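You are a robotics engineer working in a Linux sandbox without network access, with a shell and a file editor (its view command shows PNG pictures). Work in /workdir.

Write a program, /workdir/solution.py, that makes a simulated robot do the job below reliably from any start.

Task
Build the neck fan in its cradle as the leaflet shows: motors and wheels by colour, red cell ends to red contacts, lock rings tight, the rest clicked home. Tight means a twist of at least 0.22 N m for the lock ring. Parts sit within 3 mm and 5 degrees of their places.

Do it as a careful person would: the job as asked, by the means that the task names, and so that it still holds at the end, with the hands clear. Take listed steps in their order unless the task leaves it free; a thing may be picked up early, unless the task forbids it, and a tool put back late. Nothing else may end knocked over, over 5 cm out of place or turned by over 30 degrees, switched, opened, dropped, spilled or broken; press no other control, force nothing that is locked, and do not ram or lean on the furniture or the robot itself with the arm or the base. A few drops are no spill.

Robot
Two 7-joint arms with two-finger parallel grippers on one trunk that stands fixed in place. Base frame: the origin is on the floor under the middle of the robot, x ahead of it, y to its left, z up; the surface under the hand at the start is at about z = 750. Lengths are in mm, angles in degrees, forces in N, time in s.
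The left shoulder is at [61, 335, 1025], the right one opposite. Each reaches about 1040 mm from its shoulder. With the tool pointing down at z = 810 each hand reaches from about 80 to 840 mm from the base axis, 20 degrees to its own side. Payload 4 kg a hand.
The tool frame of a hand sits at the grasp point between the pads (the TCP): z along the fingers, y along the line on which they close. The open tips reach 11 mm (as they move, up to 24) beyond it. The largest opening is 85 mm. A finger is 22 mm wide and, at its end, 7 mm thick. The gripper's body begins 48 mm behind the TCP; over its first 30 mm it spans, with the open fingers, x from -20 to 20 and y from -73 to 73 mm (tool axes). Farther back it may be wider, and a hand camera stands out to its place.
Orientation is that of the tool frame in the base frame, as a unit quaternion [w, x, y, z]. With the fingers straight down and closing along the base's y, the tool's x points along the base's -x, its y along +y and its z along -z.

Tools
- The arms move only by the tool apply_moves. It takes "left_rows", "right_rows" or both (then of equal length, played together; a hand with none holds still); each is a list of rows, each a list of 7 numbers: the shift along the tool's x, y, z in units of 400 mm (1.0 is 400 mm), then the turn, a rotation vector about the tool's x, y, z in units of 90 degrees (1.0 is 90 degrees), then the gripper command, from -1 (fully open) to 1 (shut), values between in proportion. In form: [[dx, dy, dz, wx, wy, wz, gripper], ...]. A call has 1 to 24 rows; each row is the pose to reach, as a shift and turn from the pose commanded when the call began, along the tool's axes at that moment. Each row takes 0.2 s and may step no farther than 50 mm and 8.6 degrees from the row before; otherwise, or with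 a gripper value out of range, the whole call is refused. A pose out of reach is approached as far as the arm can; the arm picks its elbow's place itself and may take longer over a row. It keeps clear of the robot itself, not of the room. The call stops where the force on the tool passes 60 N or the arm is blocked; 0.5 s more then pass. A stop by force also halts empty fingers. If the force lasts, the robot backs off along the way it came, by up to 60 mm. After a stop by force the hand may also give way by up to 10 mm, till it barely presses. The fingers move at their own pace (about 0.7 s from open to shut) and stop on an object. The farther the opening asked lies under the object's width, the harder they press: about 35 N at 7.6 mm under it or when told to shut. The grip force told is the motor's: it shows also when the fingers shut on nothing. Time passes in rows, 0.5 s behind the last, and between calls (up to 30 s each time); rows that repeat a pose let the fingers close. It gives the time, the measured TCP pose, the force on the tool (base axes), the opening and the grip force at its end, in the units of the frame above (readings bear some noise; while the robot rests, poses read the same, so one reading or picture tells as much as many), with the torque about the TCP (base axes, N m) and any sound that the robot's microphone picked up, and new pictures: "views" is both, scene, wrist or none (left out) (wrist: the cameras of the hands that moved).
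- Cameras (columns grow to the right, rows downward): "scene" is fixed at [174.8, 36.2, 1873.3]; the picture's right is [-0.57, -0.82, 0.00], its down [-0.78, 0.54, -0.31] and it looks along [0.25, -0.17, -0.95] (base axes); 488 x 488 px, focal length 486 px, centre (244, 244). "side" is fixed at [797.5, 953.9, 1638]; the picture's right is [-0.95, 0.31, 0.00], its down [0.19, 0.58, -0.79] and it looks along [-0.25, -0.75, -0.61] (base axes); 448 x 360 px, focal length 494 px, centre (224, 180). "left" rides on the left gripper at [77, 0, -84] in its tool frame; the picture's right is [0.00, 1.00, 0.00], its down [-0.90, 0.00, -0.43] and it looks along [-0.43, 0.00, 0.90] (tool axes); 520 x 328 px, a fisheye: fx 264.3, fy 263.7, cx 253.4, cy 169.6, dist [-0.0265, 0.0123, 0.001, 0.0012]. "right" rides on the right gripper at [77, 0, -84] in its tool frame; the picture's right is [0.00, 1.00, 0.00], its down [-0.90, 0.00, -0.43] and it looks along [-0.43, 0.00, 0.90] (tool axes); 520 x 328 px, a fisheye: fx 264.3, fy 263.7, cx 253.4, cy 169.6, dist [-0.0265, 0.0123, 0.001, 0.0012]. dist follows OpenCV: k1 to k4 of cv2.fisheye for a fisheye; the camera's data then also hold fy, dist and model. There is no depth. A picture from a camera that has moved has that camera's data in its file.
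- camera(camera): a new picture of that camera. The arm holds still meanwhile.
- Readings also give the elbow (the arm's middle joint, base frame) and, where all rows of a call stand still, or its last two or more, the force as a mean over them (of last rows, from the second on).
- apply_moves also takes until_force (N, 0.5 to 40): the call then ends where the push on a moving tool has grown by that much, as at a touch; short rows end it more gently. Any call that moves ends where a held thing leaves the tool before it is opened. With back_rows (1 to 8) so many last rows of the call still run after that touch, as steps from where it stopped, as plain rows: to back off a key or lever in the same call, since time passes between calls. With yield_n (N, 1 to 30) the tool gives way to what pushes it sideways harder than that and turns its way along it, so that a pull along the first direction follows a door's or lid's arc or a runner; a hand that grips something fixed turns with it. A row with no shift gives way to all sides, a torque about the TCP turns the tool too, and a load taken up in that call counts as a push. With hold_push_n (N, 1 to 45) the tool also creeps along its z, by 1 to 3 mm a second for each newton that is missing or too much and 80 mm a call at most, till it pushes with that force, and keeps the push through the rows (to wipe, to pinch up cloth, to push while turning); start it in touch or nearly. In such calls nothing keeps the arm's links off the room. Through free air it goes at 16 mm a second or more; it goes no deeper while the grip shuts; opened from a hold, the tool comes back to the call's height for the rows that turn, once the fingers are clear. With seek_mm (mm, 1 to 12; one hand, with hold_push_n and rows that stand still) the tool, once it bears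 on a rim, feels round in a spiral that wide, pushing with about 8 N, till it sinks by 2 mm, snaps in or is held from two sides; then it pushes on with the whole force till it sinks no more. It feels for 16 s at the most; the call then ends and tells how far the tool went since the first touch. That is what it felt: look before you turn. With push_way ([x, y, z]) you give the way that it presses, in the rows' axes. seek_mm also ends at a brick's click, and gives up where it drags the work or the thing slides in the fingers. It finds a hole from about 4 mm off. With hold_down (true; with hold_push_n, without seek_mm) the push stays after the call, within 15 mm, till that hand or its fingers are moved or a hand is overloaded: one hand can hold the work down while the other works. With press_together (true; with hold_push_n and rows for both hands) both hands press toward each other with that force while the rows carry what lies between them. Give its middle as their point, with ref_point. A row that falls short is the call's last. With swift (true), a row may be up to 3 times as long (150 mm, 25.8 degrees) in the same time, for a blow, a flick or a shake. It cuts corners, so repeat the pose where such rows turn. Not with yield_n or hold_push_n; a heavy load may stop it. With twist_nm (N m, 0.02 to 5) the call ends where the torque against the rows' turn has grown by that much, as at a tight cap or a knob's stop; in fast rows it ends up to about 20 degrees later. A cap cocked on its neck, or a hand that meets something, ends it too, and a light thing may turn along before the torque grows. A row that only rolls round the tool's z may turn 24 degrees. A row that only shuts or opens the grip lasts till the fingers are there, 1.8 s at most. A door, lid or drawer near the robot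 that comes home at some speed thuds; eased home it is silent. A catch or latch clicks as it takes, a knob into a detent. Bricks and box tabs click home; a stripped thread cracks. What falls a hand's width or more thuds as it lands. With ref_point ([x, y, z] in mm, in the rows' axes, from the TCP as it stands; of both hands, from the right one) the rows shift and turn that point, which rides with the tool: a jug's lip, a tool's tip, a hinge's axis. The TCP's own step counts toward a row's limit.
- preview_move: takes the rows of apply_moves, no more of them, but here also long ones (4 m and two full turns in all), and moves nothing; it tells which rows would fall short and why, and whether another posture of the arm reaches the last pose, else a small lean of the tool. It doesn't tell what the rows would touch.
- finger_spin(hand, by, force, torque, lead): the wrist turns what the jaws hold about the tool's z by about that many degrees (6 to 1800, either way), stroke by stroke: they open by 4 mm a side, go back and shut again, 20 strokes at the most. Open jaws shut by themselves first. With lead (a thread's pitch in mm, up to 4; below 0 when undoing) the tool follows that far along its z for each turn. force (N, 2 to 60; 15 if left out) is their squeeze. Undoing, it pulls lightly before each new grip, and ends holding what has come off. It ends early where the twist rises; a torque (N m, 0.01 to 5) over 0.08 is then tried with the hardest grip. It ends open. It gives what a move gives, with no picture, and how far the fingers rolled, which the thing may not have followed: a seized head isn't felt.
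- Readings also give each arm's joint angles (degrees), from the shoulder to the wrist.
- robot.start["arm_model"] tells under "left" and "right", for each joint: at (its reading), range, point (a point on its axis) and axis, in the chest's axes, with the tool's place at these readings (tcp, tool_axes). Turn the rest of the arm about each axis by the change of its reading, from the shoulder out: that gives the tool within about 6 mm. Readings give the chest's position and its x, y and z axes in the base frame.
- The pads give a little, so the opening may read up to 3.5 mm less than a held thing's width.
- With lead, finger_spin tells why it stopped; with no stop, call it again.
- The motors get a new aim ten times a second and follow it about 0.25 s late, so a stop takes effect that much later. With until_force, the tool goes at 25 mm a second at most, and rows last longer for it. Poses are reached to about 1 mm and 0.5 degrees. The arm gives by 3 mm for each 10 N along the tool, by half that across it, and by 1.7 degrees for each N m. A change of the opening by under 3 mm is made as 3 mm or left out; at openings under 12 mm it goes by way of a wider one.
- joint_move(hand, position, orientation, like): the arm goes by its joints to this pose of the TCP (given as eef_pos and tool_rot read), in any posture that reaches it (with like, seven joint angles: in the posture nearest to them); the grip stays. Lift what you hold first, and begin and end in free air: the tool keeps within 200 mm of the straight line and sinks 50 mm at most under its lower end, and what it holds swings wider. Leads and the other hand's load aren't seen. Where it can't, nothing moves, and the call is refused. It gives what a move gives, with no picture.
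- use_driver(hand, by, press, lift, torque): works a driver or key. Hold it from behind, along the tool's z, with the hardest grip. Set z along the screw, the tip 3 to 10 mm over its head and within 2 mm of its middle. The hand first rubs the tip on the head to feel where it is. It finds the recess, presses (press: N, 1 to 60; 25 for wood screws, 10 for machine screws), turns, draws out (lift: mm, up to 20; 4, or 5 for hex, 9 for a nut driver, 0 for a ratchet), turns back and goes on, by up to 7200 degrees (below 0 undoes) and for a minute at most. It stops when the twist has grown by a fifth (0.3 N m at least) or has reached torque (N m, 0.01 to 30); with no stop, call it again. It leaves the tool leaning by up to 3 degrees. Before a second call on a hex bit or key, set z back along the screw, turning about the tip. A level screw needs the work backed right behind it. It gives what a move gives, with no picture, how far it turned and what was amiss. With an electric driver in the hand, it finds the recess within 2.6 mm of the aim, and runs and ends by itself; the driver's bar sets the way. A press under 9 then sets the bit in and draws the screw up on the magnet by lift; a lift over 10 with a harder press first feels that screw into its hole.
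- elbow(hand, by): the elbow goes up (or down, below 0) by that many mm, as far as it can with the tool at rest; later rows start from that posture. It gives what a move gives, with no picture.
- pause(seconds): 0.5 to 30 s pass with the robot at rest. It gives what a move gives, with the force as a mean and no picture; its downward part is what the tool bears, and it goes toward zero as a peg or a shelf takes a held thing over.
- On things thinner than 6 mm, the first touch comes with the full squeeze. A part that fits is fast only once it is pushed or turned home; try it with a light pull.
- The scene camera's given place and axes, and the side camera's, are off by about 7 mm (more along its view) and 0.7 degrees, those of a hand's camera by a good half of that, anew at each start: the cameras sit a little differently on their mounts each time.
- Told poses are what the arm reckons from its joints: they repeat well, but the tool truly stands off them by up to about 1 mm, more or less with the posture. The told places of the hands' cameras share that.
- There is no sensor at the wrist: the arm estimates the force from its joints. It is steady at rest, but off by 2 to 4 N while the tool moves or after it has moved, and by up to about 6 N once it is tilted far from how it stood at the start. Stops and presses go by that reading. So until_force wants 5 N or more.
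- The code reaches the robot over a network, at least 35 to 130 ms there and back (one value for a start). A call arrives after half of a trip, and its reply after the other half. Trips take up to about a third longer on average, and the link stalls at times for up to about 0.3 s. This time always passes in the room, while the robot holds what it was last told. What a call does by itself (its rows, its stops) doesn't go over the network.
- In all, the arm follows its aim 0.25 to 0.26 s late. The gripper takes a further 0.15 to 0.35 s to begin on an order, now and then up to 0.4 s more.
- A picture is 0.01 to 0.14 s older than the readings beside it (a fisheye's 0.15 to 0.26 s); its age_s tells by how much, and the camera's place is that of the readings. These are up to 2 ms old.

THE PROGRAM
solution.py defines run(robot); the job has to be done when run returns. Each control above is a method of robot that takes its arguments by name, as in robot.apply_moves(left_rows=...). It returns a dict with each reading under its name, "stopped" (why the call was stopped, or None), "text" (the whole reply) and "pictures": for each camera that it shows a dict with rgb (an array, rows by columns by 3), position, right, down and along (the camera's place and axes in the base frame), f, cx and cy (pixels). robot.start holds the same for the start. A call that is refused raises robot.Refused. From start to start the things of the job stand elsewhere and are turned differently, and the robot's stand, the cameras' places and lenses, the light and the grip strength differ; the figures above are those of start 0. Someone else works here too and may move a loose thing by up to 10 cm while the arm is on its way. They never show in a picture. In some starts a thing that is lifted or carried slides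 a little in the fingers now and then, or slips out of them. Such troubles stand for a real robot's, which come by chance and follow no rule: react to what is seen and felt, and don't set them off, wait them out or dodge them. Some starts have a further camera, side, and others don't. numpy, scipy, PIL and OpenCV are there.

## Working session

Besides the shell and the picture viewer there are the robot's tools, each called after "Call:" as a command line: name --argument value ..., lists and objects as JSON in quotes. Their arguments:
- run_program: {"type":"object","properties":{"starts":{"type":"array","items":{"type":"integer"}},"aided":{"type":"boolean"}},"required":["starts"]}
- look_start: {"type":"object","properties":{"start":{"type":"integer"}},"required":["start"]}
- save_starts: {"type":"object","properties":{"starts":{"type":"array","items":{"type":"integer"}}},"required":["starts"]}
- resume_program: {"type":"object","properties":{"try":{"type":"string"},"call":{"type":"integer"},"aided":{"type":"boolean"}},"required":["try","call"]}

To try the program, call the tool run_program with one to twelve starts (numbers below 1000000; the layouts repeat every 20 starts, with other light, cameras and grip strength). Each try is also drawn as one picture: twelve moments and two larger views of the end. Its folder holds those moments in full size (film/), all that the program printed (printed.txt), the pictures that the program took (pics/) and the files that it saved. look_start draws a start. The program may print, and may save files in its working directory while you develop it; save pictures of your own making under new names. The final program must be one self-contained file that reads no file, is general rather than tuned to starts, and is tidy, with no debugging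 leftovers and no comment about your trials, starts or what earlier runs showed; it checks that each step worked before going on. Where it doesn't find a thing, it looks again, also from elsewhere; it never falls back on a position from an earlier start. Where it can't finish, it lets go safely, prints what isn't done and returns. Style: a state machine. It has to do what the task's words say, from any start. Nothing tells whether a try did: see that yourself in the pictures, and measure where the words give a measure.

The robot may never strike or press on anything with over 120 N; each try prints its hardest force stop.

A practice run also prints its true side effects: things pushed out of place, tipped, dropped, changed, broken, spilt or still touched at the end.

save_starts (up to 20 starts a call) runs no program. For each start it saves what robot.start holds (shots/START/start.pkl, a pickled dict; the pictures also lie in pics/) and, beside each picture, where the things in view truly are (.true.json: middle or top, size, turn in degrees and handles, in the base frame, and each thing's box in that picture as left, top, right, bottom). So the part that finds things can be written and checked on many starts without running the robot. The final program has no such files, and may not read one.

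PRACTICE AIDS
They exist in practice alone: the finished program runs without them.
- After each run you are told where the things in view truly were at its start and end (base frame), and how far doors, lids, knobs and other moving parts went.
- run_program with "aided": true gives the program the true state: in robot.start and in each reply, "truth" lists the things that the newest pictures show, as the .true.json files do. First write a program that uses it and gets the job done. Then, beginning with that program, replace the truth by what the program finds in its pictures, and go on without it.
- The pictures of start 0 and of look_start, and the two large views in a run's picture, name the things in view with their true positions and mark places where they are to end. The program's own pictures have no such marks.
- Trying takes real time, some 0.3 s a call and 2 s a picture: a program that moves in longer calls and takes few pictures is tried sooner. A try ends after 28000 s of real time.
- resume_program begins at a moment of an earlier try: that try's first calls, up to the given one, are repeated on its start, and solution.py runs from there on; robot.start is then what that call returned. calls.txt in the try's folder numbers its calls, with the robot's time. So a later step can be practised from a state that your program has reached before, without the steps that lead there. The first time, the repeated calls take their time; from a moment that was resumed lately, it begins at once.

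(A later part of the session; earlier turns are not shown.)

```bash
cd /workdir && cat src/c_vision.py src/d_arm.py
```

```text
# ---------------------------------------------------------------- seeing

# A hand's frame is its tool frame turned over: z points up the fingers, x away from the camera.
TOOL_IN_HAND = np.diag([-1.0, 1.0, -1.0])
CAMERA_IN_HAND = Pose(np.array([-77.0, 0.0, 84.5]), TOOL_IN_HAND @ np.array(
    [[0.0, -0.90259, -0.43051], [1.0, 0.0, 0.0], [0.0, -0.43051, 0.90259]]))
MAP_STEP = 2.0


def colour_maps(rgb):
    """How well each pixel fits each colour, judged against the table's green."""
    log = np.log(cv2.GaussianBlur(rgb.astype(np.float32), (0, 0), 0.7) + 6)
    tones = np.dstack([log[..., 0] - log[..., 1], log[..., 2] - log[..., 1], log.mean(axis=2)])
    u, v, light = np.moveaxis(tones, 2, 0)
    green = (u < -0.15) & (v < -0.02) & (v > -0.35) & (light > 4.0)
    table = np.median(tones[green], axis=0) if green.sum() > 500 else (-0.3, -0.14, 5.0)
    u, v, light = np.moveaxis(tones - np.float32(table), 2, 0)
    grey = ramp(np.hypot(u - 0.28, v - 0.14), 0.22, 0.12)
    return {
        "table": ramp(np.hypot(u, v), 0.15, 0.08) * ramp(light, -0.85, -0.6),
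        "grey": grey,
        "pale": grey * ramp(light, -0.35, -0.05),
        "dark": ramp(light, -0.25, -0.6),
        "red": ramp(u, 0.35, 0.65) * ramp(v, -0.25, -0.12),
        "blue": ramp(v - 0.5 * u, 0.08, 0.3),
        "lime": ramp(v, -0.1, -0.22) * ramp(u, 0.5, 0.35),
        "orange": ramp(v, -0.05, -0.2) * ramp(u, 0.35, 0.55),
        "tan": ramp(np.hypot(u - 0.44, v + 0.22), 0.24, 0.14),
    }


class View:
    """A picture of a hand's camera, with the hand's pose at that time."""

    def __init__(self, arm, picture):
        self.arm, self.lens = arm, picture
        camera_axes = np.column_stack([picture["right"], picture["down"], picture["along"]])
        self.hand = Pose(arm.pose.at, Rotation.from_matrix(camera_axes @ CAMERA_IN_HAND.axes.T).as_matrix())
        rgb = picture["rgb"]
        self.image = cv2.GaussianBlur(np.sqrt(rgb.astype(np.float32) / 255), (0, 0), 0.6)
        self.colours = {name: np.uint8(255 * share) for name, share in colour_maps(rgb).items()}
        self.clear = np.zeros(rgb.shape[:2], np.uint8)
        cv2.circle(self.clear, (round(picture["cx"]), round(picture["cy"])), 255, 1, -1)
        self.clear[:5], self.clear[-5:], self.clear[:, :5], self.clear[:, -5:] = 0, 0, 0, 0
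        inner, tip = arm.opening / 2, -finger_reach(arm.opening)
        for side in (-1, 1):
            sections = ((11, inner, inner + 8, tip), (13, inner, inner + 22, tip + 40), (20, inner, 75, 48))
            self.hide(self.hand([(x, side * y, z) for half, near, far, z in sections
                                 for x in (-half, half) for y in (near, far)]))
            for near, far in ((0, 20), (20, 75)):
                self.hide(self.hand([(x, side * y, 40) for x in (-22, 40) for y in (near, far)]))

    @property
    def camera(self):
        return self.hand @ self.arm.mount

    def pixels(self, points):
        """Where points in the camera's frame show in the fisheye picture."""
        lens = self.lens
        radius = np.hypot(points[..., 0], points[..., 1]) + 1e-9
        angle = np.arctan2(radius, points[..., 2])
        bent = angle * np.polyval([*lens["dist"][::-1], 1.0], angle ** 2) / radius
        return points[..., :2] * bent[..., None] * (lens["f"], lens["fy"]) + (lens["cx"], lens["cy"])

    def project(self, points):
        return self.pixels(self.camera.inverse(points))

    def hide(self, points):
        """Takes what lies behind the hull of these points out of the picture."""
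        hull = cv2.convexHull(np.clip(self.project(points), -2000, 2000).round().astype(np.int32))
        cv2.fillConvexPoly(self.clear, hull, 0)
        cv2.polylines(self.clear, [hull], True, 0, 7)

    def hide_edges(self, body, pose):
        """Takes the edges of a known thing out of the picture."""
        points, tangents = body.edges(pose.inverse(self.camera.at))
        ends = [self.project(pose(points + side * tangents)) for side in (-1.5, 1.5)]
        cv2.polylines(self.clear, np.stack(ends, axis=1).round().astype(np.int32), False, 0, 3)

    def shows(self, pixels):
        height, width = self.clear.shape
        columns, rows = np.moveaxis(np.clip(pixels.round().astype(int), 0, (width - 1, height - 1)), -1, 0)
        return self.clear[rows, columns] > 0

    def colour_at(self, colour, pixels):
        """The colour's share at a grid of pixels; NaN where the picture doesn't show them."""
        name = colour.removeprefix("not ")
        share = cv2.remap(self.colours[name], pixels.astype(np.float32), None, cv2.INTER_LINEAR) / np.float32(255)
        return np.where(self.shows(pixels), share if name == colour else 1 - share, np.nan)


class TopView:
    """A picture laid out on the table, for matching probes against it."""

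    def __init__(self, view, area, step=MAP_STEP):
        self.view, self.step = view, step
        self.places = np.stack(np.meshgrid(np.arange(area[0], area[1], step), np.arange(area[2], area[3], step),
                                           indexing="ij"), axis=-1)
        self.pixels, self.layers = {}, {}

    def pixels_at(self, z):
        if z not in self.pixels:
            self.pixels[z] = self.view.project(np.dstack([self.places, np.full(self.places.shape[:2], z)]))
        return self.pixels[z]

    def layer(self, colour, z):
        if (colour, z) not in self.layers:
            self.layers[colour, z] = self.view.colour_at(colour, self.pixels_at(z))
        return self.layers[colour, z]

    def news(self, earlier, z):
        """1 where a thing shows that didn't in an earlier picture from the same place; NaN where either is blind."""
        now, then = (cv2.remap(top.view.image, top.pixels_at(z).astype(np.float32), None, cv2.INTER_LINEAR)
                     for top in (self, earlier))
        both = np.isfinite(self.layer("table", z) + earlier.layer("table", z))
        then *= np.median(now[both] / (then[both] + 1e-3), axis=0)
        kernel = np.ones((3, 3), np.uint8)
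        change = np.maximum(now - cv2.dilate(then, kernel), cv2.erode(then, kernel) - now).max(axis=2)
        thing = self.layer("not table", z) * self.layer("not tan", z)
        return np.where(both, ramp(change, 0.015, 0.05) * thing, np.nan)

    def match(self, probes, period, base_z, least):
        """The scores and poses at which the probes fit, best first."""
        rows, columns = self.places.shape[:2]
        occupied = np.nan_to_num(self.layer("not table", base_z + 10)).astype(np.float32)
        size = 2 * int(30 / self.step) + 1
        starts = np.argwhere(cv2.blur(occupied, (size, size)) > 0.03)
        found = []
        for yaw in np.arange(0, max(period, 1), 10.0):
            cells, score = starts, np.ones(len(starts))
            for probe in probes:
                offsets = (probe.points @ turn(z=yaw)[:2, :2].T / self.step).round().astype(int)
                index = np.clip(cells[:, None] + offsets, 0, (rows - 1, columns - 1))
                shares = self.layer(probe.colour, base_z + probe.z)[index[..., 0], index[..., 1]]
                seen = np.isfinite(shares).sum(axis=1)
                share = np.nansum(shares, axis=1) / np.maximum(seen, 0.9 * len(offsets))
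                score = score * ramp(share / probe.share, 0.4, 1.0) * (0.97 + 0.03 * share)
                cells, score = cells[score > least], score[score > least]
            found += [(value, *self.places[row, column], yaw) for value, (row, column) in zip(score, cells)]
        return self.peaks(np.array(found).reshape(-1, 4), period, base_z)

    @staticmethod
    def peaks(found, period, base_z):
        peaks = []
        while len(found):
            score, x, y, yaw = found[found[:, 0].argmax()]
            near = np.hypot(found[:, 1] - x, found[:, 2] - y) < 24
            top = found[near & (found[:, 0] > 0.93 * score)]
            yaw += wrap(top[:, 3] - yaw, period or 360.0).mean()
            peaks.append((score, Pose.of(top[:, 1].mean(), top[:, 2].mean(), base_z, yaw)))
            found = found[~near]
        return peaks


@dataclass(eq=False)
class Part:
    kind: Kind
    pose: Pose
    score: float

    @property
    def middle(self):
        return self.pose(self.kind.body.height / 2 * UP)


def spot_parts(view, area, least=0.35):
    """All loose parts that a picture shows within an area."""
    top = TopView(view, area)
    return [Part(kind, pose, score) for kind in KINDS
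            for score, pose in top.match(kind.probes, kind.period, TABLE_Z, least)]


def distinct(parts):
    """Of sightings at one place, keeps the best."""
    kept = []
    for part in sorted(parts, key=lambda part: -part.score):
        if all(distance(part.pose.at, other.pose.at) > 30 for other in kept):
            kept.append(part)
    return kept


def find_edges(view, pixels, normals, reach):
    """The nearest strong edge along each normal: its offset in pixels and its weight."""
    steps = np.arange(-reach - 1.5, reach + 1.6, 0.5)
    across = pixels[:, None] + normals[:, None] * steps[:, None]
    tangents = normals[:, None, ::-1] * (1, -1)
    profile = np.mean([cv2.remap(view.image, (across + side * tangents).astype(np.float32), None, cv2.INTER_CUBIC)
                       for side in (-1.5, 0, 1.5)], axis=0)
    slope, steps = np.linalg.norm(profile[:, 2:] - profile[:, :-2], axis=2), steps[1:-1]
    before, here, after, steps = slope[:, :-2], slope[:, 1:-1], slope[:, 2:], steps[1:-1]
    merit = ((here >= before) & (here > after)) * np.minimum(here, 0.08) * np.exp(-0.5 * (steps / (0.6 * reach)) ** 2)
    best = np.arange(len(pixels)), merit.argmax(axis=1)
    fraction = 0.25 * (before - after)[best] / np.minimum((before - 2 * here + after)[best], -1e-6)
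    return steps[best[1]] + np.clip(fraction, -0.5, 0.5), (merit[best] > 0) * ramp(here[best], 0.012, 0.06)


def fit_edges(views, body, place, guess, spread, reaches):
    """Fits a body's edges to pictures.

    place(view, values) is the body's pose in the camera's frame, and `spread` is how far each
    value may be off its guess. Returns the values and the share of the edges that were found.
    """
    values, spread = np.array(guess, float), np.array(spread, float)
    edges = [body.edges(place(view, values).inverse.at) for view in views]
    quality = 0.0
    for reach in reaches:
        slopes, offsets, weights = [], [], []
        for view, (points, tangents) in zip(views, edges):
            pose = place(view, values)
            seen = view.shows(view.pixels(pose(points)))
            if not seen.any():
                continue
            points, pixels = points[seen], view.pixels(pose(points[seen]))
            along = view.pixels(pose(points + 0.5 * tangents[seen])) - pixels
            normals = along[:, ::-1] * (-1, 1) / (np.linalg.norm(along, axis=1, keepdims=True) + 1e-9)
            offset, weight = find_edges(view, pixels, normals, reach)
            moved = [view.pixels(place(view, values + nudge)(points)) for nudge in 0.05 * np.eye(len(values))]
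            slopes.append(((np.array(moved) - pixels) * normals).sum(axis=2).T / 0.05)
            offsets.append(offset)
            weights.append(weight)
        if not slopes:
            return values, 0.0
        slopes, offsets, weights = map(np.concatenate, (slopes, offsets, weights))
        step = np.zeros(len(values))
        for _ in range(6):
            trust = weights / (1 + ((offsets - slopes @ step) / max(0.5, reach / 4)) ** 2)
            step = np.linalg.solve(slopes.T @ (slopes * trust[:, None]) + np.diag(spread ** -2),
                                   slopes.T @ (trust * offsets) + (guess - values) / spread ** 2)
        values = values + step
        quality = np.mean(weights * ramp(np.abs(offsets - slopes @ step), 1.5, 0.5))
    return values, float(quality)


def fit_lie(kind, views, point, floors):
    """The pose of a part that may lie any way up near a point, and the quality of the fit."""
    body, middle = kind.body, Pose.of(z=kind.body.height / 2)

    def fit(guess, slack, reaches):
        def pose(values):
            return Pose(values[:3], turn(*values[3:]) @ guess.axes) @ middle.inverse

        values, quality = fit_edges(views, body, lambda view, values: view.camera.inverse @ pose(values),
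                                    [*(guess @ middle).at, 0, 0, 0], (5, 5, slack, 2 * slack, 2 * slack, 8), reaches)
        return pose(values), quality

    def merit(fit):
        """Counts the edges that are found against those that are missing."""
        pose, quality = fit
        count = sum(view.shows(view.project(pose(body.edges(pose.inverse(view.camera.at))[0]))).sum() for view in views)
        sunk = max(min(floors) - 1 - pose(body.hull)[:, 2].min(), 0)
        return (quality - 0.4 - 0.1 * sunk) * math.sqrt(count)

    guesses = []
    for roll, pitch in ((0, 0), *kind.lies):
        turns = (kind.period or 1.0) if (roll + pitch) % 180 == 0 else 360.0
        shifts = np.vstack([(0, 0), outline(7.0, 7.0)[0]] + ([outline(14.0, 7.0)[0]] if turns == 1 else []))
        for yaw, shift, floor in itertools.product(np.arange(0, turns, 20.0), shifts, floors):
            lie = Pose(np.zeros(3), turn(z=yaw) @ turn(roll, pitch))
            hull = lie(body.hull)
            centre = (hull.min(axis=0) + hull.max(axis=0)) / 2
            guesses.append(lie.shifted(np.append(point[:2] + shift - centre[:2], floor - hull[:, 2].min())))
    fits = [fit(guess, slack, (12, 7, 4, 3)) for guess, slack in zip(guesses, itertools.cycle((0.1, 2.0)))]
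    for _ in range(3):
        best = [pose for pose, _ in sorted(fits, key=merit, reverse=True)[:8]]
        twins = [(best[0] @ middle @ Pose(z * UP, turn(x=180)) @ middle.inverse) for z in (-4, -2, 0, 2, 4) if kind.lies]
        fits = [fit(pose, 2.0, (5, 3, 2, 2)) for pose in best + twins]
    return max(fits, key=merit)


def colour_share(kind, views, pose):
    """How much of a part that is supposed at a pose shows the colour of its kind, just inside its edges."""
    shares = []
    for view in views:
        points, _ = kind.body.edges(pose.inverse(view.camera.at))
        inward = kind.body.height / 2 * UP - points
        points = points + 1.5 * inward / np.linalg.norm(inward, axis=1, keepdims=True)
        shares += list(view.colour_at(kind.colour, view.project(pose(points))[None])[0])
    return float(mean_of(np.array(shares), 0.0))


def mean_of(layers, unseen):
    """The mean of layers that are NaN where they show nothing."""
    count = np.isfinite(layers).sum(axis=0)
    return np.where(count > 0, np.nansum(layers, axis=0) / np.maximum(count, 1), unseen)


def new_things(views, earlier_views):
    """The middles of things that earlier pictures from the same places didn't show, the largest first."""
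    layers = []
    for view, earlier in zip(views, earlier_views):
        top = TopView(view, WORK_AREA)
        near = np.linalg.norm(top.places - view.camera.at[:2], axis=2) < 330
        layers.append(np.where(near, top.news(TopView(earlier, WORK_AREA), TABLE_Z + 12), np.nan))
    blobs = (mean_of(layers, 0.0) > 0.6).astype(np.uint8)
    cv2.drawContours(blobs, cv2.findContours(blobs, cv2.RETR_EXTERNAL, cv2.CHAIN_APPROX_NONE)[0], -1, 1, cv2.FILLED)
    count, labels = cv2.connectedComponents(cv2.morphologyEx(blobs, cv2.MORPH_OPEN, np.ones((3, 3), np.uint8)))
    things = sorted((top.places[labels == label] for label in range(1, count)), key=len, reverse=True)
    return [(thing.min(axis=0) + thing.max(axis=0)) / 2 for thing in things if len(thing) > 25]


# ---------------------------------------------------------------- moving

FULL_OPENING = 85.0
WRIST_LENGTH = 309.5
WRIST_RANGE = (258.0, 710.0)    # from the shoulder
STIFFNESS = 2.0                 # N per mm that the hand is sent into what it touches
TOUCH_FORCE = 7.0


class Dropped(Exception):
    """The held part has left the fingers."""


class Link:
    """The robot's controls, its newest readings and the count of clicks that it has heard."""

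    def __init__(self, robot):
        self.robot, self.readings, self.clicks = robot, robot.start, 0

    def call(self, control, **arguments):
        reply = getattr(self.robot, control)(**arguments)
        if "left_eef_pos" in reply:
            self.readings = reply
        for sounds in re.findall(r"^heard:(.*)$", reply["text"], re.MULTILINE):
            self.clicks += sounds.count("snap") + sounds.count("click") - sounds.count("pop")
        if "left the tool" in (reply["stopped"] or ""):
            raise Dropped
        return reply


class Arm:
    def __init__(self, link, side):
        self.link, self.side = link, side
        self.sign = 1 if side == "left" else -1
        self.shoulder = np.array([60.0, 330.0 * self.sign, 1025.0])
        self.mount = CAMERA_IN_HAND
        self.band = None        # the band's pose as this arm reckons it
        self.gap = FULL_OPENING
        self.free_force = np.zeros(3)

    def reading(self, name):
        return np.array(self.link.readings[f"{self.side}_{name}"], float)

    @property
    def pose(self):
        tool_axes = Rotation.from_quat(np.roll(self.reading("tool_rot"), -1)).as_matrix()
        return Pose(self.reading("eef_pos"), tool_axes @ TOOL_IN_HAND)

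    @property
    def opening(self):
        return float(self.reading("opening"))

    @property
    def load(self):
        return self.reading("contact_force") - self.free_force

    def bearing(self, point):
        return math.degrees(math.atan2(point[1] - self.shoulder[1], point[0] - self.shoulder[0]))

    def twist(self, pose):
        """The hand's turn against the arm: 180 in mid range, the last joint's limits near 0 and 360."""
        return (pose.yaw - self.bearing(pose.at)) % 360

    def stretch(self, pose):
        return np.linalg.norm(pose(WRIST_LENGTH * UP) - self.shoulder)

    def leaning(self, pose):
        """The pose, leant as little as brings the wrist into the arm's range."""
        wrist = pose(WRIST_LENGTH * UP) - self.shoulder
        out = math.hypot(wrist[0], wrist[1])
        near, far = (math.sqrt(max(limit ** 2 - wrist[2] ** 2, 0)) for limit in WRIST_RANGE)
        lean = math.degrees(math.asin(np.clip((np.clip(out, near, far) - out) / WRIST_LENGTH, -0.7, 0.7)))
        return Pose(pose.at, turn(*(lean * np.cross(UP, wrist) / out)) @ pose.axes)

    def play(self, poses, **options):
        """One call of rows. They are reckoned from the measured pose, which makes up for its lag."""
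        start, grip = self.pose.inverse, 1 - 2 * self.gap / FULL_OPENING
        rows = [[*map(float, TOOL_IN_HAND @ step.at / 400), *map(float, TOOL_IN_HAND @ rotation_vector(step.axes) / 90),
                 grip] for step in (start @ pose for pose in poses)]
        return self.link.call("apply_moves", **{f"{self.side}_rows": rows}, views="none", **options)

    def move(self, target, hold=0, **options):
        """Goes straight to a pose, turning the way that keeps the last joint in range. True if it was stopped."""
        while True:
            start = self.pose
            twist = 180 - self.sign * self.reading("joint angles")[6]
            yaws = np.array([self.bearing(start.at) + twist, self.bearing(target.at) + self.twist(target)])
            yaws[0] += wrap(start.yaw - yaws[0])
            tilts = [rotation_vector(pose.axes @ turn(z=-pose.yaw)) for pose in (start, target)]
            angle = abs(yaws[1] - yaws[0]) + np.linalg.norm(tilts[1] - tilts[0])
            count = math.ceil(max(np.linalg.norm(target.at - start.at) / 42, angle / 8, 1))
            poses = [Pose(start.at + share * (target.at - start.at),
                          turn(*(tilts[0] + share * (tilts[1] - tilts[0]))) @ turn(z=yaws[0] + share * (yaws[1] - yaws[0])))
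                     for share in np.arange(1, min(count, 20) + 1) / count]
            if self.play(poses + poses[-1:] * hold, **options)["stopped"]:
                return True
            if count <= 20:
                return False

    def raise_elbow(self):
        """The elbow creeps sideways over many moves, where it could meet a wall."""
        wrist = self.pose(WRIST_LENGTH * UP)
        aside = turn(z=self.bearing(wrist) + 90)[:, 0]
        if abs((self.reading("elbow") - self.shoulder) @ aside) > 90:
            self.link.call("elbow", hand=self.side, by=250)

    def shift(self, shift, **options):
        return self.move(self.pose.shifted(shift), **options)

    def set_gap(self, gap):
        if gap != self.gap:
            self.gap = gap
            self.play([self.pose])

    def look(self):
        return View(self, self.link.call("camera", camera=self.side)["pictures"][self.side])

    def lower(self, target):
        """Goes down to a pose. True if it bears on something before it is there."""
        for _ in range(5):
            self.free_force = self.reading("contact_force")
            if not self.move(target, until_force=TOUCH_FORCE):
                return False
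            height = self.pose.at[2]
            self.shift(-2.0 * UP)
            if height - self.pose.at[2] < 0.7:
                self.shift(1.5 * UP)
                return True
        return False

    def descend(self, target):
        """Comes down in stages, each of which corrects the drift of the one before."""
        return any(self.lower(target.shifted(above * UP)) for above in (9.0, 4.0, 0.0)
                   if target.at[2] + above < self.pose.at[2] - 1 or not above)

    def press(self, force):
        """Pushes down until a click is heard or the force is reached, giving way sideways."""
        clicks = self.link.clicks
        for _ in range(12):
            if self.load[2] > force or self.link.clicks > clicks:
                break
            self.shift(np.append(np.clip(0.12 * self.load[:2], -0.8, 0.8), -2.5))
        self.ease()

    def ease(self):
        """Takes the push off without lifting."""
        for _ in range(3):
            if self.load[2] < 4:
                break
            self.shift(min(self.load[2] - 2, 20) / (STIFFNESS + 0.3) * UP)

    def seek(self, radius, force):
        """Feels round on a rim until the hand sinks, then pushes."""
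        self.play([self.pose] * 3, hold_push_n=force, seek_mm=radius)
        self.ease()

    def stir(self, radius):
        """Rubs round in a widening spiral with a light push."""
        start = self.pose
        radii = np.append(np.minimum(np.arange(1, 19) * 0.6, radius), (radius / 2, 0))
        angles = np.arange(len(radii)) * np.pi / 4
        self.play([start.shifted((r * np.cos(a), r * np.sin(a), -1.5)) for r, a in zip(radii, angles)])
```

```bash
cd /workdir && cat src/e_plan.py
```

```text
# ---------------------------------------------------------------- planning

HAND_OUTLINE = np.array([(x, side * y, 70) for x, y in ((-100, 30), (-20, 73), (20, 73), (62, 30)) for side in (-1, 1)])
HAND_POINTS = np.vstack([at_height(grid((-20, 20), (-73, -40, 0, 40, 73)), 48)]
                        + [at_height(grid((-86, 0, 53), (-45, -22, 0, 22, 45)), z) for z in (84, 110, 135)]
                        + [at_height(outline(60.0, 30)[0], z) for z in range(170, 380, 30)])
FINGER_POINTS = np.array([(x, thickness, z) for x in (-11.5, -6, 0, 6, 11.5)
                          for thickness, z in ((0, 0), (4, 0), (8, 0), (14, 26), (19.5, 33), (31, 48))])
FINGER_HALF_WIDTH = 11.0
APPROACH_PLAY, NARROW_PLAY = 14.0, 6.0
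RELAY_COST = 40.0


def finger_points(opening):
    finger = FINGER_POINTS + (0, opening / 2, -finger_reach(opening))
    return np.vstack([finger, finger * (1, -1, 1)])


@dataclass(eq=False)
class Move:
    """A way to bring a part to its seat, or to a free place on the table if `seat` is None."""
    cost: float
    arm: Arm
    part: Part
    grasp_yaw: float        # of the hand against the part
    goal: Pose              # of the part; in the band's frame if it goes to a seat
    seat: Seat = None


class Room:
    """A map of the table: the cradle with the band, small things, and big ones such as the leaflet."""
    STEP = 3.0

    def __init__(self, views, band, solids):
        covered, bare = [], []
        for view in views:
            top = TopView(view, WORK_AREA, self.STEP)
            covered.append(top.layer("not table", TABLE_Z + 10))
            bare.append(np.nan_to_num(top.layer("table", TABLE_Z)))
        self.places, self.to_band = top.places, band.inverse
        x, y, _ = np.moveaxis(self.to_band(np.dstack([self.places, np.zeros(self.places.shape[:2])])), 2, 0)
        self.plate = within(PLATE.size, x, y, 4)
        self.small = (mean_of(covered, 1.0) > 0.4) & ~self.plate
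        hidden = (np.max(bare, axis=0) < 0.5) & ~within(PLATE.size, x, y, 15)
        self.big = cv2.morphologyEx(hidden.astype(np.uint8), cv2.MORPH_OPEN, np.ones((23, 23), np.uint8)) > 0
        self.clearance = self.spread(~self.big) - self.spread(self.big)
        self.relief = np.full((301, 301), TABLE_Z)
        self.add(CRADLE + TUBES + solids)

    def add(self, solids):
        """Enters solids in the relief, which has a height for every millimetre round the band."""
        places = np.dstack(np.mgrid[-150:151, -150:151])
        for solid in solids:
            self.relief = np.maximum(self.relief, PLATE_Z + solid.height_at(places))

    def ground(self, points):
        """The height of the table, the cradle or the band under each point."""
        cells = self.to_band(at_height(points[:, :2], 0.0))[:, :2].round().astype(int) + 150
        return self.relief[tuple(np.clip(cells, 0, 300).T)]

    def spread(self, mask):
        return self.STEP * cv2.distanceTransform(mask.astype(np.uint8), cv2.DIST_L2, 5)

    def cells(self, points):
        cells = ((points[:, :2] - self.places[0, 0]) / self.STEP).round().astype(int)
        return tuple(np.clip(cells, 0, np.array(self.small.shape) - 1).T)

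    def leave_out(self, part):
        """Takes a part off the map."""
        footprint = np.zeros(self.small.shape, np.uint8)
        corners = np.column_stack(self.cells(part.pose(part.kind.body.hull))[::-1]).astype(np.int32)
        cv2.fillConvexPoly(footprint, cv2.convexHull(corners), 1)
        self.small &= self.spread(footprint == 0) > 9

    def clash(self, points):
        """Grows with the number of points that would lie in things, and with how deep."""
        cells = self.cells(points)
        heights = np.select([self.big[cells], self.small[cells]], [TABLE_Z + 120, TABLE_Z + 22], self.ground(points))
        return np.sum(np.sqrt(np.clip(heights + 1.5 - points[:, 2], 0, 20))) / 2

    def crowding(self, hand):
        """Grows as the hand comes near to a big thing or over it."""
        return np.sum(np.maximum(20 - self.clearance[self.cells(hand(HAND_OUTLINE))], 0)) / 15

    def free_place(self, arms):
        """The place in reach of both arms that has most bare table round it."""
        room = self.spread(~self.small & ~self.plate)
        for arm in arms:
            away = np.linalg.norm(self.places - arm.shoulder[:2], axis=2)
            room[(away < 290) | (away > 640)] = 0
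        return self.places.reshape(-1, 2)[room.argmax()]


def grasp_pose(arm, kind, pose, grasp_yaw):
    """The hand's pose for gripping a part."""
    height = kind.grip_z + finger_reach(kind.width)
    hand = arm.leaning(Pose.of(*pose(height * UP), pose.yaw + grasp_yaw))
    corner = FINGER_HALF_WIDTH * abs(hand.axes[2, 0])
    return Pose(pose((kind.grip_z + corner) * UP) + finger_reach(kind.width) * hand.axes[:, 2], hand.axes)


def in_hand(hand, pose, grasp_yaw):
    """The part's pose in the hand once the fingers have centred and squared it."""
    x, _, z = hand.inverse(pose.at)
    up = hand.axes.T @ pose.axes[:, 2]
    return held_pose((x, 0.0, z, math.degrees(math.atan2(up[0], up[2]))), grasp_yaw)


def held_pose(values, grasp_yaw):
    return Pose.of(*values[:3], pitch=values[3]) @ Pose.of(yaw=-grasp_yaw)


def posture_cost(arm, hand, room):
    twist = arm.twist(hand)
    outward = (180 - twist) * arm.sign      # turning this way swings the elbow out to the side
    if not -135 < outward < (135 if arm.side == "left" else 108) or arm.stretch(hand) > WRIST_RANGE[1] + 8:
        return math.inf
    across = -arm.sign * hand.at[1]         # toward the other hand's place of rest
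    if across > 260:
        return math.inf
    return ((outward / 80) ** 4 + (outward / 120) ** 2 + 2 * ramp(arm.stretch(hand), 620, 720)
            + 4 * ramp(across, 140, 260) + room.crowding(hand))


def grasp_cost(arm, part, hand, room, others):
    lean_x, lean_y = np.degrees(hand.axes[2, :2])
    opened = hand(finger_points(part.kind.width + APPROACH_PLAY))
    if math.hypot(lean_x, lean_y) > 9 or np.any(opened[:, 2] < room.ground(opened)):
        return math.inf
    inner = part.kind.width / 2
    fingers = hand(at_height(grid((-13, 0, 13), np.outer((-1, 1), inner + np.array([4, 11, 18])).ravel()), 0.0))
    obstacles = [(other.pose, other.kind.body.hull[:, :2].max(axis=0) if other.kind.period else
                  other.kind.body.hull[:, 0].max()) for other in others if other is not part]
    clutter = sum(within(size, *pose.inverse(fingers)[:, :2].T, margin).sum()
                  for pose, size in obstacles + [(arm.band, PLATE.size)] for margin in (2, 8))
    return posture_cost(arm, hand, room) + (lean_x / 3) ** 2 + (lean_y / 1.5) ** 2 + clutter


def turns_of(kind):
    """The turns of a part about its upright axis that leave it as it is."""
    return np.arange(0.0, 360.0, kind.period or 15.0)


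def grasps(arm, part, room, others):
    """Cost, turn against the part and the part's pose in the hand, for each way of gripping it."""
    found = []
    for grasp_yaw in (0.0, 180.0) if part.kind.period else turns_of(part.kind):
        hand = grasp_pose(arm, part.kind, part.pose, grasp_yaw)
        cost = grasp_cost(arm, part, hand, room, others)
        if cost < math.inf:
            found.append((cost, grasp_yaw, in_hand(hand, part.pose, grasp_yaw)))
    return sorted(found, key=lambda grasp: grasp[0])[:2]


def best_move(arms, part, seat, room, others):
    """The easiest way for one arm to bring a part to its seat; None if there is none."""
    moves = []
    for arm in arms:
        for (cost, grasp_yaw, held), yaw in itertools.product(grasps(arm, part, room, others), turns_of(part.kind)):
            goal = seat.pose @ Pose.of(yaw=yaw)
            hand = arm.band @ goal @ held.inverse
            outlook = distance((hand @ arm.mount).at, arm.band.at) / 100
            moves.append(Move(cost + posture_cost(arm, hand, room) + outlook, arm, part, grasp_yaw, goal, seat))
    return min((move for move in moves if move.cost < math.inf), key=lambda move: move.cost, default=None)


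def best_relay(arms, part, seat, place, room, others):
    """The easiest way to lay a part down at a place from which it can be brought to its seat."""
    moves = []
    for yaw in np.arange(0.0, 360.0, 20.0):
        goal = Pose.of(*place, TABLE_Z, yaw)
        onward = best_move(arms, replace(part, pose=goal), seat, room, [])
        for arm in arms if onward else ():
            for cost, grasp_yaw, held in grasps(arm, part, room, others):
                cost += posture_cost(arm, goal @ held.inverse, room) + onward.cost
                moves.append(Move(cost, arm, part, grasp_yaw, goal))
    return min((move for move in moves if move.cost < math.inf), key=lambda move: move.cost, default=None)


# A fallen part is first laid where there is room, and the right way round. There it is gripped
# with the hand leaning to one side and let go with the hand leaning to the other.
GRIP_LEAN, LAY_LEAN, ROLL_LEAN = 52.0, 72.0, 40.0
TURNING_TWIST = 270.0
SHIFT_COST = 8.0


@dataclass(eq=False)
class Rescue:
    """A way to bring a fallen or hemmed-in part nearer to standing free and upright on the table."""
    cost: float
    arm: Arm
    grip: Pose
    width: float
    opening: float
    release: Pose           # of the hand; its height is settled once the part is held


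def closing_ways(part):
    """The directions, none of them steep, along which the fingers can close on a part."""
    axes = (part.pose @ part.kind.body.frame).axes
    ways = [*axes.T, *-axes.T]
    if np.isscalar(part.kind.body.solids[0].size):
        axis = axes[:, 2]
        level = turn(z=math.degrees(math.atan2(axis[1], axis[0])))[:, 1]
        ways = [axis, -axis] + [turn(*(angle * axis)) @ level for angle in range(0, 360, 15)]
    return [way for way in ways if abs(way[2]) < 0.6]


def pinches(part, axes, room):
    """Cost, pose, width and opening of each grip with these axes whose pads take in the part's widest place."""
    x, y, z = (part.pose(part.kind.body.hull) @ axes).T
    middle = (x.min() + x.max()) / 2
    for shift, tips in itertools.product(range(-40, 41, 4), np.arange(z.min() + 2, z.max() - 4, 2.0)):
        off_centre = np.abs(x - middle - shift)
        held, near = (off_centre < 8) & (z > tips + 3.5), (off_centre < 12) & (z > tips - 1)
        if abs(shift) > np.ptp(x) / 2 or not held.any() or np.ptp(y[near]) > np.ptp(y[held]) + 0.6:
            continue
        width, centre = np.ptp(y[near]), (y[near].min() + y[near].max()) / 2
        depth = z[near & (np.abs(y - centre) > width / 2 - 0.6)].mean() - tips
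        for play in (APPROACH_PLAY, NARROW_PLAY) if 12 < width < FULL_OPENING - APPROACH_PLAY else ():
            hand = Pose(axes @ (middle + shift, centre, tips + finger_reach(width)), axes)
            clash = room.clash(hand(np.vstack([finger_points(width), finger_points(width + play), HAND_POINTS])))
            yield clash + abs(depth - 7) / 4 + abs(shift) / 12 + width / 40 + 12 / play, hand, width, width + play


def turning_cost(arm, place, yaw, room):
    """How badly a place suits for turning a part over."""
    if not 320 < distance(place, arm.shoulder) < 580 or not -60 < arm.sign * place[1] < 430:
        return math.inf
    over = Pose.of(*place[:2], TABLE_Z + 30, yaw)
    hands = over @ Pose.of(pitch=-GRIP_LEAN), over @ Pose.of(yaw=180, pitch=LAY_LEAN)
    landing = over(at_height(grid(range(-84, 61, 12), range(-54, 55, 12)), -14))
    return (sum(room.clash(hand(HAND_POINTS)) for hand in hands) + room.clash(landing) / 2 + room.crowding(over)
            + abs(distance(place, arm.shoulder) - 440) / 100)


def shifts(arm, part, room):
    """The ways to lay a part where there is room; one gripped by top and bottom is tipped toward upright."""
    place_cost, place = min(((turning_cost(arm, place, arm.bearing(place) + TURNING_TWIST, room), tuple(place))
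                             for place in room.places[::6, ::6].reshape(-1, 2)))
    for way, pitch in itertools.product(closing_ways(part), (0, -35, 35)):
        axes = turn(z=math.degrees(math.atan2(-way[0], way[1]))) @ turn(x=math.degrees(math.asin(way[2])))
        hand = arm.leaning(Pose(part.middle + 15 * UP, axes @ turn(y=pitch)))
        up = turn(y=pitch) @ hand.axes.T @ part.pose.axes[:, 2]
        twist, roll = TURNING_TWIST - (180 if up[0] > 0 else 0), 0.0
        if up[2] > 0.8:
            twist = 180.0
        elif abs(up[1]) > 0.8:
            twist, roll = 180.0, math.copysign(ROLL_LEAN, up[1])
        release = Pose(np.append(place, TABLE_Z), turn(z=arm.bearing(place) + twist) @ turn(x=roll) @ turn(y=pitch))
        cost = SHIFT_COST + place_cost + posture_cost(arm, hand, room) + 4 * abs(way[2]) + abs(pitch) / 10
        for extra, *grip in pinches(part, hand.axes, room) if cost < math.inf else ():
            yield Rescue(cost + extra, arm, *grip, arm.leaning(release))


def turnings(arm, part, room):
    """The ways to turn a part over where it lies."""
    tilt = part.pose.tilt
    lean = LAY_LEAN if tilt > 140 else LAY_LEAN - 10
    for way in closing_ways(part):
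        over = Pose.of(*part.middle + 15 * UP, math.degrees(math.atan2(-way[0], way[1])))
        up = over.axes.T @ part.pose.axes[:, 2]
        if tilt > 30 and up[0] < 0.2 and abs(up[1]) < 0.15 and abs(arm.twist(over) - TURNING_TWIST) < 18:
            hand = arm.leaning(over @ Pose.of(pitch=-np.clip(tilt - lean, 0, GRIP_LEAN)))
            cost = turning_cost(arm, over.at, over.yaw, room)
            for extra, grip, *widths in pinches(part, hand.axes, room) if cost < math.inf else ():
                yield Rescue(cost + extra, arm, grip, *widths, Pose.of(*grip.at[:2], TABLE_Z, over.yaw + 180, lean))
```

```bash
cd /workdir && sed -n 1,330p src/f_machine.py
```

```text
# ---------------------------------------------------------------- the state machine

TRAVEL_Z = 850.0
PARK_Z = 980.0
SURVEY_Z = 1040.0
RING_TORQUE = 0.45      # N m; twice what counts as tight
RING_PITCH = 2.5
GOOD_FIT = 0.3
MOST_SLIDE = 2.5
FAIR_LIE, SURE_LIE = 0.42, 0.6
MOST_TRIES = 20


class State(Enum):
    LOCATE = auto()
    SURVEY = auto()
    PLAN = auto()
    INSPECT = auto()
    SEARCH = auto()
    GRASP = auto()
    CARRY = auto()
    SET_DOWN = auto()
    ALIGN = auto()
    INSERT = auto()
    SCREW = auto()
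    CHECK = auto()
    HUNT = auto()
    IDENTIFY = auto()
    RESCUE = auto()
    FINISH = auto()
    DONE = auto()


class Builder:
    """Each state is a method of the same name that returns the next state."""

    def __init__(self, robot):
        self.link = Link(robot)
        self.arms = [Arm(self.link, side) for side in ("left", "right")]
        self.steps = [list(step) for step in STEPS]
        self.filled, self.parts, self.parked = [], [], set()
        self.first_views, self.leads, self.failed_grips = [], [], []
        self.room = self.first_room = self.arm = self.move = self.held = self.lost = self.fallen = None
        self.tries = self.regrips = self.surveys = 0

    def run(self):
        state = State.LOCATE
        while state is not State.DONE:
            try:
                if self.held is not None and self.arm.opening < self.move.part.kind.width - 5:
                    raise Dropped
                state = getattr(self, state.name.lower())()
            except Dropped:
                state = self.after_drop(state)
            except self.link.robot.Refused as refusal:
                print(f"A move was refused: {refusal}")
                state = State.DONE if state is State.FINISH else State.FINISH
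        missing = [str(seat) for step in self.steps for seat in step]
        print("Not done: " + ", ".join(missing) if missing else "The neck fan is built.")

    # -- getting about

    def travel(self, arm, target, height=TRAVEL_Z, hold=0):
        """Goes up, across and down to a pose; beside the leaflet it keeps to the robot's side of it."""
        front = arm.band.at[0] + 80
        start = arm.pose
        height = max(height, min(start.at[2], target.at[2]))
        stops = [Pose(np.array([min(pose.at[0], front), pose.at[1], max(pose.at[2], height)]), pose.axes)
                 for pose in (start, target)]
        if start.at[2] < height - 3:
            arm.shift((height - start.at[2]) * UP)
        if distance(start.at, target.at) > 130:
            for stop, end in zip(stops, (start, target)):
                if distance(stop.at, end.at) > 15:
                    arm.move(stop)
        if target.at[2] < height - 3:
            arm.move(target.shifted((height - target.at[2]) * UP))
        arm.move(target, hold)

    def park(self, arm):
        if arm not in self.parked:
            side = arm.band.at[1] + (540 if arm.side == "left" else -430)
            place = (390.0, arm.sign * max(arm.sign * side, 330.0), PARK_Z)
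            self.travel(arm, Pose.of(*place, arm.bearing(place) + 180), TRAVEL_Z + 40)
            self.parked.add(arm)

    def take_up(self, arm):
        """Makes this the working arm and gets the other out of its way."""
        for other in self.arms:
            if other is not arm:
                self.park(other)
        self.parked.discard(arm)
        self.arm = arm

    def rise(self, arm):
        arm.shift(max(TRAVEL_Z + 10 - arm.pose.at[2], 0) * UP)

    def look_from(self, arm, hand):
        self.take_up(arm)
        arm.gap = FULL_OPENING
        self.travel(arm, arm.leaning(hand), hold=2)
        arm.raise_elbow()
        return arm.look()

    def look_over(self, arm, point):
        """A picture of a wide patch of the table round a point."""
        return self.look_from(arm, Pose.of(point[0], point[1], SURVEY_Z, arm.bearing(point) + 180))

    def look_round(self, point):
        """Close pictures of a point from three sides, by the arm that gets there best."""
        def cost(arm, hand):
            return min(posture_cost(arm, hand, self.room), 50) + distance(hand.at, point) / 40

        def vantage(arm, twist):
            over = Pose.of(*point[:2], TRAVEL_Z + 10, arm.bearing(point) + twist)
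            toward = np.append((arm.shoulder - over.at)[:2], 0) / distance(arm.shoulder, point)
            return min((arm.leaning(over.shifted(back * toward)) for back in (0, 40, 80, 120)),
                       key=lambda hand: cost(arm, hand))

        tours = {arm: [vantage(arm, twist) for twist in (120, 180, 240)] for arm in self.arms}
        arm = min(tours, key=lambda arm: sum(cost(arm, hand) for hand in tours[arm]))
        return [self.look_from(arm, hand) for hand in tours[arm] if cost(arm, hand) < 15]

    # -- measuring

    @property
    def built(self):
        """The solids of the band with all that has been fitted so far."""
        return BAND + [solid for seat in self.filled for solid in seat.solids]

    def fit_mount(self, arm, views, body, reaches):
        """Fits the band's pose and the seat of the arm's camera together."""
        def poses(values):
            return (Pose.of(*values[:2], PLATE_Z, values[2]),
                    Pose(CAMERA_IN_HAND.at + values[3:6], CAMERA_IN_HAND.axes @ turn(*values[6:])))

        def place(view, values):
            band, mount = poses(values)
            return (view.hand @ mount).inverse @ band

        guess = [*arm.band.at[:2], arm.band.yaw, *(arm.mount.at - CAMERA_IN_HAND.at),
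                 *rotation_vector(CAMERA_IN_HAND.axes.T @ arm.mount.axes)]
        values, quality = fit_edges(views, body, place, guess, [8, 8, 3, 3, 3, 3, 0.4, 0.4, 0.4], reaches)
        arm.band, arm.mount = poses(values)
        return quality

    def calibrate(self, arm, views):
        """Looks at the cradle with the hand turned to several sides."""
        self.fit_mount(arm, views, Body(PLATE), (10, 6, 4))
        views = views[:2]
        for twist in (180, 135, 95, 225, 262):
            centre = arm.band((0.0, 0.0, 0.0))
            views.append(self.look_from(arm, Pose.of(*centre[:2], PLATE_Z + 125, arm.bearing(centre) + twist)))
            self.fit_mount(arm, views, Body(*CRADLE), (7, 4, 3))
        return self.fit_mount(arm, views, Body(*CRADLE, *BAND), (3, 2, 2))

    def fit_part(self, part, views):
        """Refines the pose of a part that lies on the table; a cell may also lie on its rest, or half on it."""
        def place(view, values):
            return view.camera.inverse @ Pose.of(*values)

        def fit(z, loose):
            spread = [4, 4, 3 * loose, 6 if part.kind.period else 0.01, 5 * loose]
            guess = [*part.pose.at[:2], z, part.pose.yaw, 0.0]
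            values, quality = fit_edges(views, part.kind.body, place, guess, spread, (7, 4, 3, 2, 2))
            return Pose.of(*values), quality - 0.08 * loose

        lies = [(TABLE_Z, 0.002)]
        if part.kind is CELL:
            lies = lies + [(REST_Z, 0.002), (REST_Z, 1.0)] if len(views) > 1 else [((TABLE_Z + REST_Z) / 2, 0.002)]
        return max((fit(*lie) for lie in lies), key=lambda fit: fit[1])

    def fit_held(self, view):
        """Measures the part in the hand, where it may have slid since it was gripped."""
        move = self.move

        def place(view, values):
            return view.arm.mount.inverse @ held_pose(values, move.grasp_yaw)

        def fit(guess, spread):
            return fit_edges([view], move.part.kind.body, place, guess, spread, (3, 2, 2))

        known = np.array([*self.held.at, (self.held @ Pose.of(yaw=move.grasp_yaw)).pitch])
        firm = fit(known, (1.0, 0.5, 0.05, 0.1))
        slid = max((fit(known + (0, 0, z, 0), (0.3, 0.4, 1.0, 1.0)) for z in np.arange(-9, 10, 1.5)),
                   key=lambda fit: fit[1])
        values, quality = slid if slid[1] > firm[1] + 0.08 else firm
        return held_pose(values, move.grasp_yaw), quality

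    def fit_band(self, arm, view):
        """Measures the band near the seat in hand, as it has some play in its cradle."""
        def place(view, values):
            return view.camera.inverse @ Pose.of(*values[:2], PLATE_Z, values[2])

        body = Body(*self.built, *(replace(solid, shows="") for solid in CRADLE))
        values, quality = fit_edges([view], body, place, [*arm.band.at[:2], arm.band.yaw], (1.5, 1.5, 0.15), (4, 3, 2, 2))
        return Pose.of(*values[:2], PLATE_Z, values[2]) if quality > GOOD_FIT else arm.band

    def measure_lie(self, kind, point):
        """The part of a kind that lies near a point in whatever way, as a list of one or none."""
        views = self.look_round(point)
        known = Body(*(replace(solid, shows="top foot sides") for solid in CRADLE), *self.built)
        for view in views:
            view.hide_edges(known, view.arm.band)
        heights = [0, *(self.room.ground(disc(30) + point) - TABLE_Z),
                   *(other.kind.body.height for other in self.parts if distance(other.pose.at, point) < 40)]
        pose, quality = fit_lie(kind, views, point, TABLE_Z + 8 * np.unique(np.round(np.array(heights) / 8)))
        twin = any(other.kind is kind and distance(other.pose.at, pose.at) < 15 for other in self.parts)
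        if quality < FAIR_LIE or twin or colour_share(kind, views, pose) < 0.2:
            return []
        return [Part(kind, pose, quality)]

    def loose_parts(self, view, centre, radius):
        """The parts that a picture shows round a point, outside the cradle and the leaflet."""
        area = (max(centre[0] - radius, WORK_AREA[0]), min(centre[0] + radius, WORK_AREA[1]),
                centre[1] - radius, centre[1] + radius)
        return [part for part in spot_parts(view, area)
                if not within(PLATE.size, *view.arm.band.inverse(part.pose.at)[:2])]

    def note_parts(self, sightings):
        """Keeps the best sightings of each kind, as many as there are seats left for it."""
        seats = [seat for step in self.steps for seat in step]
        sightings = distinct(sightings)
        self.parts = [part for kind in KINDS for part in
                      [part for part in sightings if part.kind is kind][:sum(seat.kind is kind for seat in seats)]]

    # -- the states

    def locate(self):
        """Finds the cradle, in the first pictures or else in new ones."""
        def views():
            yield from (View(arm, self.link.readings["pictures"][arm.side]) for arm in self.arms)
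            for x, arm in itertools.product((480.0, 600.0, 360.0), self.arms):
                arm.move(Pose.of(x, 200.0 * arm.sign, SURVEY_Z + 50, 180), hold=2)
                yield arm.look()

        for view in views():
            for _, pose in TopView(view, WORK_AREA, 4.0).match(BAND_PROBES, 360.0, PLATE_Z, 0.6)[:1]:
                for arm in self.arms:
                    arm.band = pose
                return State.SURVEY
        print("The cradle is not to be seen.")
        return State.DONE

    def survey(self):
        """Looks over the whole table; a later survey does so from other places."""
        if self.surveys == 4 and not self.first_views:
            return State.FINISH
        offset = (0.0, 45.0, -40.0, 20.0)[self.surveys % 4]
        self.surveys += 1
        views = []
        for arm in self.arms:
            stops = [(x + offset / 4, arm.band.at[1] + arm.sign * (y - offset), SURVEY_Z, 180, pitch)
                     for y, order in ((390, 1), (130, -1)) for x, pitch in ((400, 0), (500, 0), (600, 15))[::order]]
            seen = [self.look_from(arm, Pose.of(*stop)) for stop in stops]
            views += seen
            if not self.first_views and self.calibrate(arm, [seen[4], seen[3], seen[5]]) < GOOD_FIT:
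                return State.SURVEY
        self.room = Room(views, self.arm.band, self.built)
        if not self.first_views:
            self.first_views, self.first_room = views, self.room
        self.note_parts([part for view in views for part in self.loose_parts(view, view.hand.at, 300)])
        return State.PLAN

    def plan(self):
        """Chooses part, arm and grip for a seat of the first step that isn't done."""
        if not self.steps or not self.count_try():
            return State.FINISH
        seats = self.steps[0]
        moves = {(seat, part): best_move(self.arms, part, seat, self.room, self.parts)
                 for seat in seats for part in self.parts if part.kind is seat.kind}
        costs = {match: move.cost if move else RELAY_COST for match, move in moves.items()}
        choices = [choice for choice in itertools.combinations(moves, len(seats))
                   if all(len(set(column)) == len(seats) for column in zip(*choice))]
        if not choices:
            return self.miss(min(seats, key=lambda seat: sum(part.kind is seat.kind for part in self.parts)).kind)
        seat, part = min(min(choices, key=lambda choice: sum(map(costs.get, choice))), key=costs.get)
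        self.move = moves[seat, part] or self.plan_relay(part, seat)
        return State.INSPECT if self.move else self.lose(part)

    def plan_relay(self, part, seat):
        """For a part that no arm can both reach and seat: a way to lay it down between the arms."""
        arm = min(self.arms, key=lambda arm: distance(arm.shoulder, part.pose.at))
        between = (340.0, 0.0)
        place = Room([self.look_over(arm, between)], arm.band, []).free_place(self.arms)
        return best_relay(self.arms, part, seat, place, self.room, self.parts)

    def inspect(self):
        """Looks at the part from close by, and again from just over it."""
        move = self.move
        arm, part = move.arm, move.part
        over = Pose.of(*part.pose.at[:2], TRAVEL_Z, part.pose.yaw + move.grasp_yaw)
        view = self.look_from(arm, over @ Pose.of(x=40, y=55 * np.sign(over.inverse(arm.shoulder)[1])))
        sightings = [seen for seen in distinct(self.loose_parts(view, part.pose.at, 110)) if seen.kind is part.kind]
        if not sightings:
            return State.SEARCH
        seen = min(sightings, key=lambda seen: distance(seen.pose.at, part.pose.at))
        turned = wrap(seen.pose.yaw - part.pose.yaw, part.kind.period) if part.kind.period else 0.0
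        moved = distance(seen.pose.at, part.pose.at)
        part.pose = Pose.of(*seen.pose.at, part.pose.yaw + turned)
        part.pose, _ = self.fit_part(part, [view])
        if moved > 20 or abs(turned) > 20:
            return State.PLAN

        arm.gap = part.kind.width + APPROACH_PLAY
        hover = part.kind.body.height - part.kind.grip_z + 14
        arm.move(grasp_pose(arm, part.kind, part.pose, move.grasp_yaw).shifted(hover * UP), hold=3)
        close = arm.look()
        pose, quality = self.fit_part(part, [close])
        if quality < GOOD_FIT or distance(pose.at, part.pose.at) > 4:
            return State.SEARCH
        part.pose, _ = self.fit_part(part, [view, close])
        return State.GRASP

    def search(self):
        """Looks from higher up for a part that isn't where it was."""
        part = self.move.part
        self.rise(self.arm)
        for seen in distinct(self.loose_parts(self.look_over(self.arm, part.pose.at), part.pose.at, 230)):
            if seen.kind is part.kind and seen.score > 0.6 and not self.is_known(seen.pose.at, part):
                if self.tries < 4 or distance(seen.pose.at, part.pose.at) > 20:
                    part.pose = seen.pose
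                    return State.PLAN
        return self.lose(part)

    def is_known(self, point, but=None):
        return any(distance(point, part.pose.at) < 22 for part in self.parts if part is not but)

    def grasp(self):
        move = self.move
```

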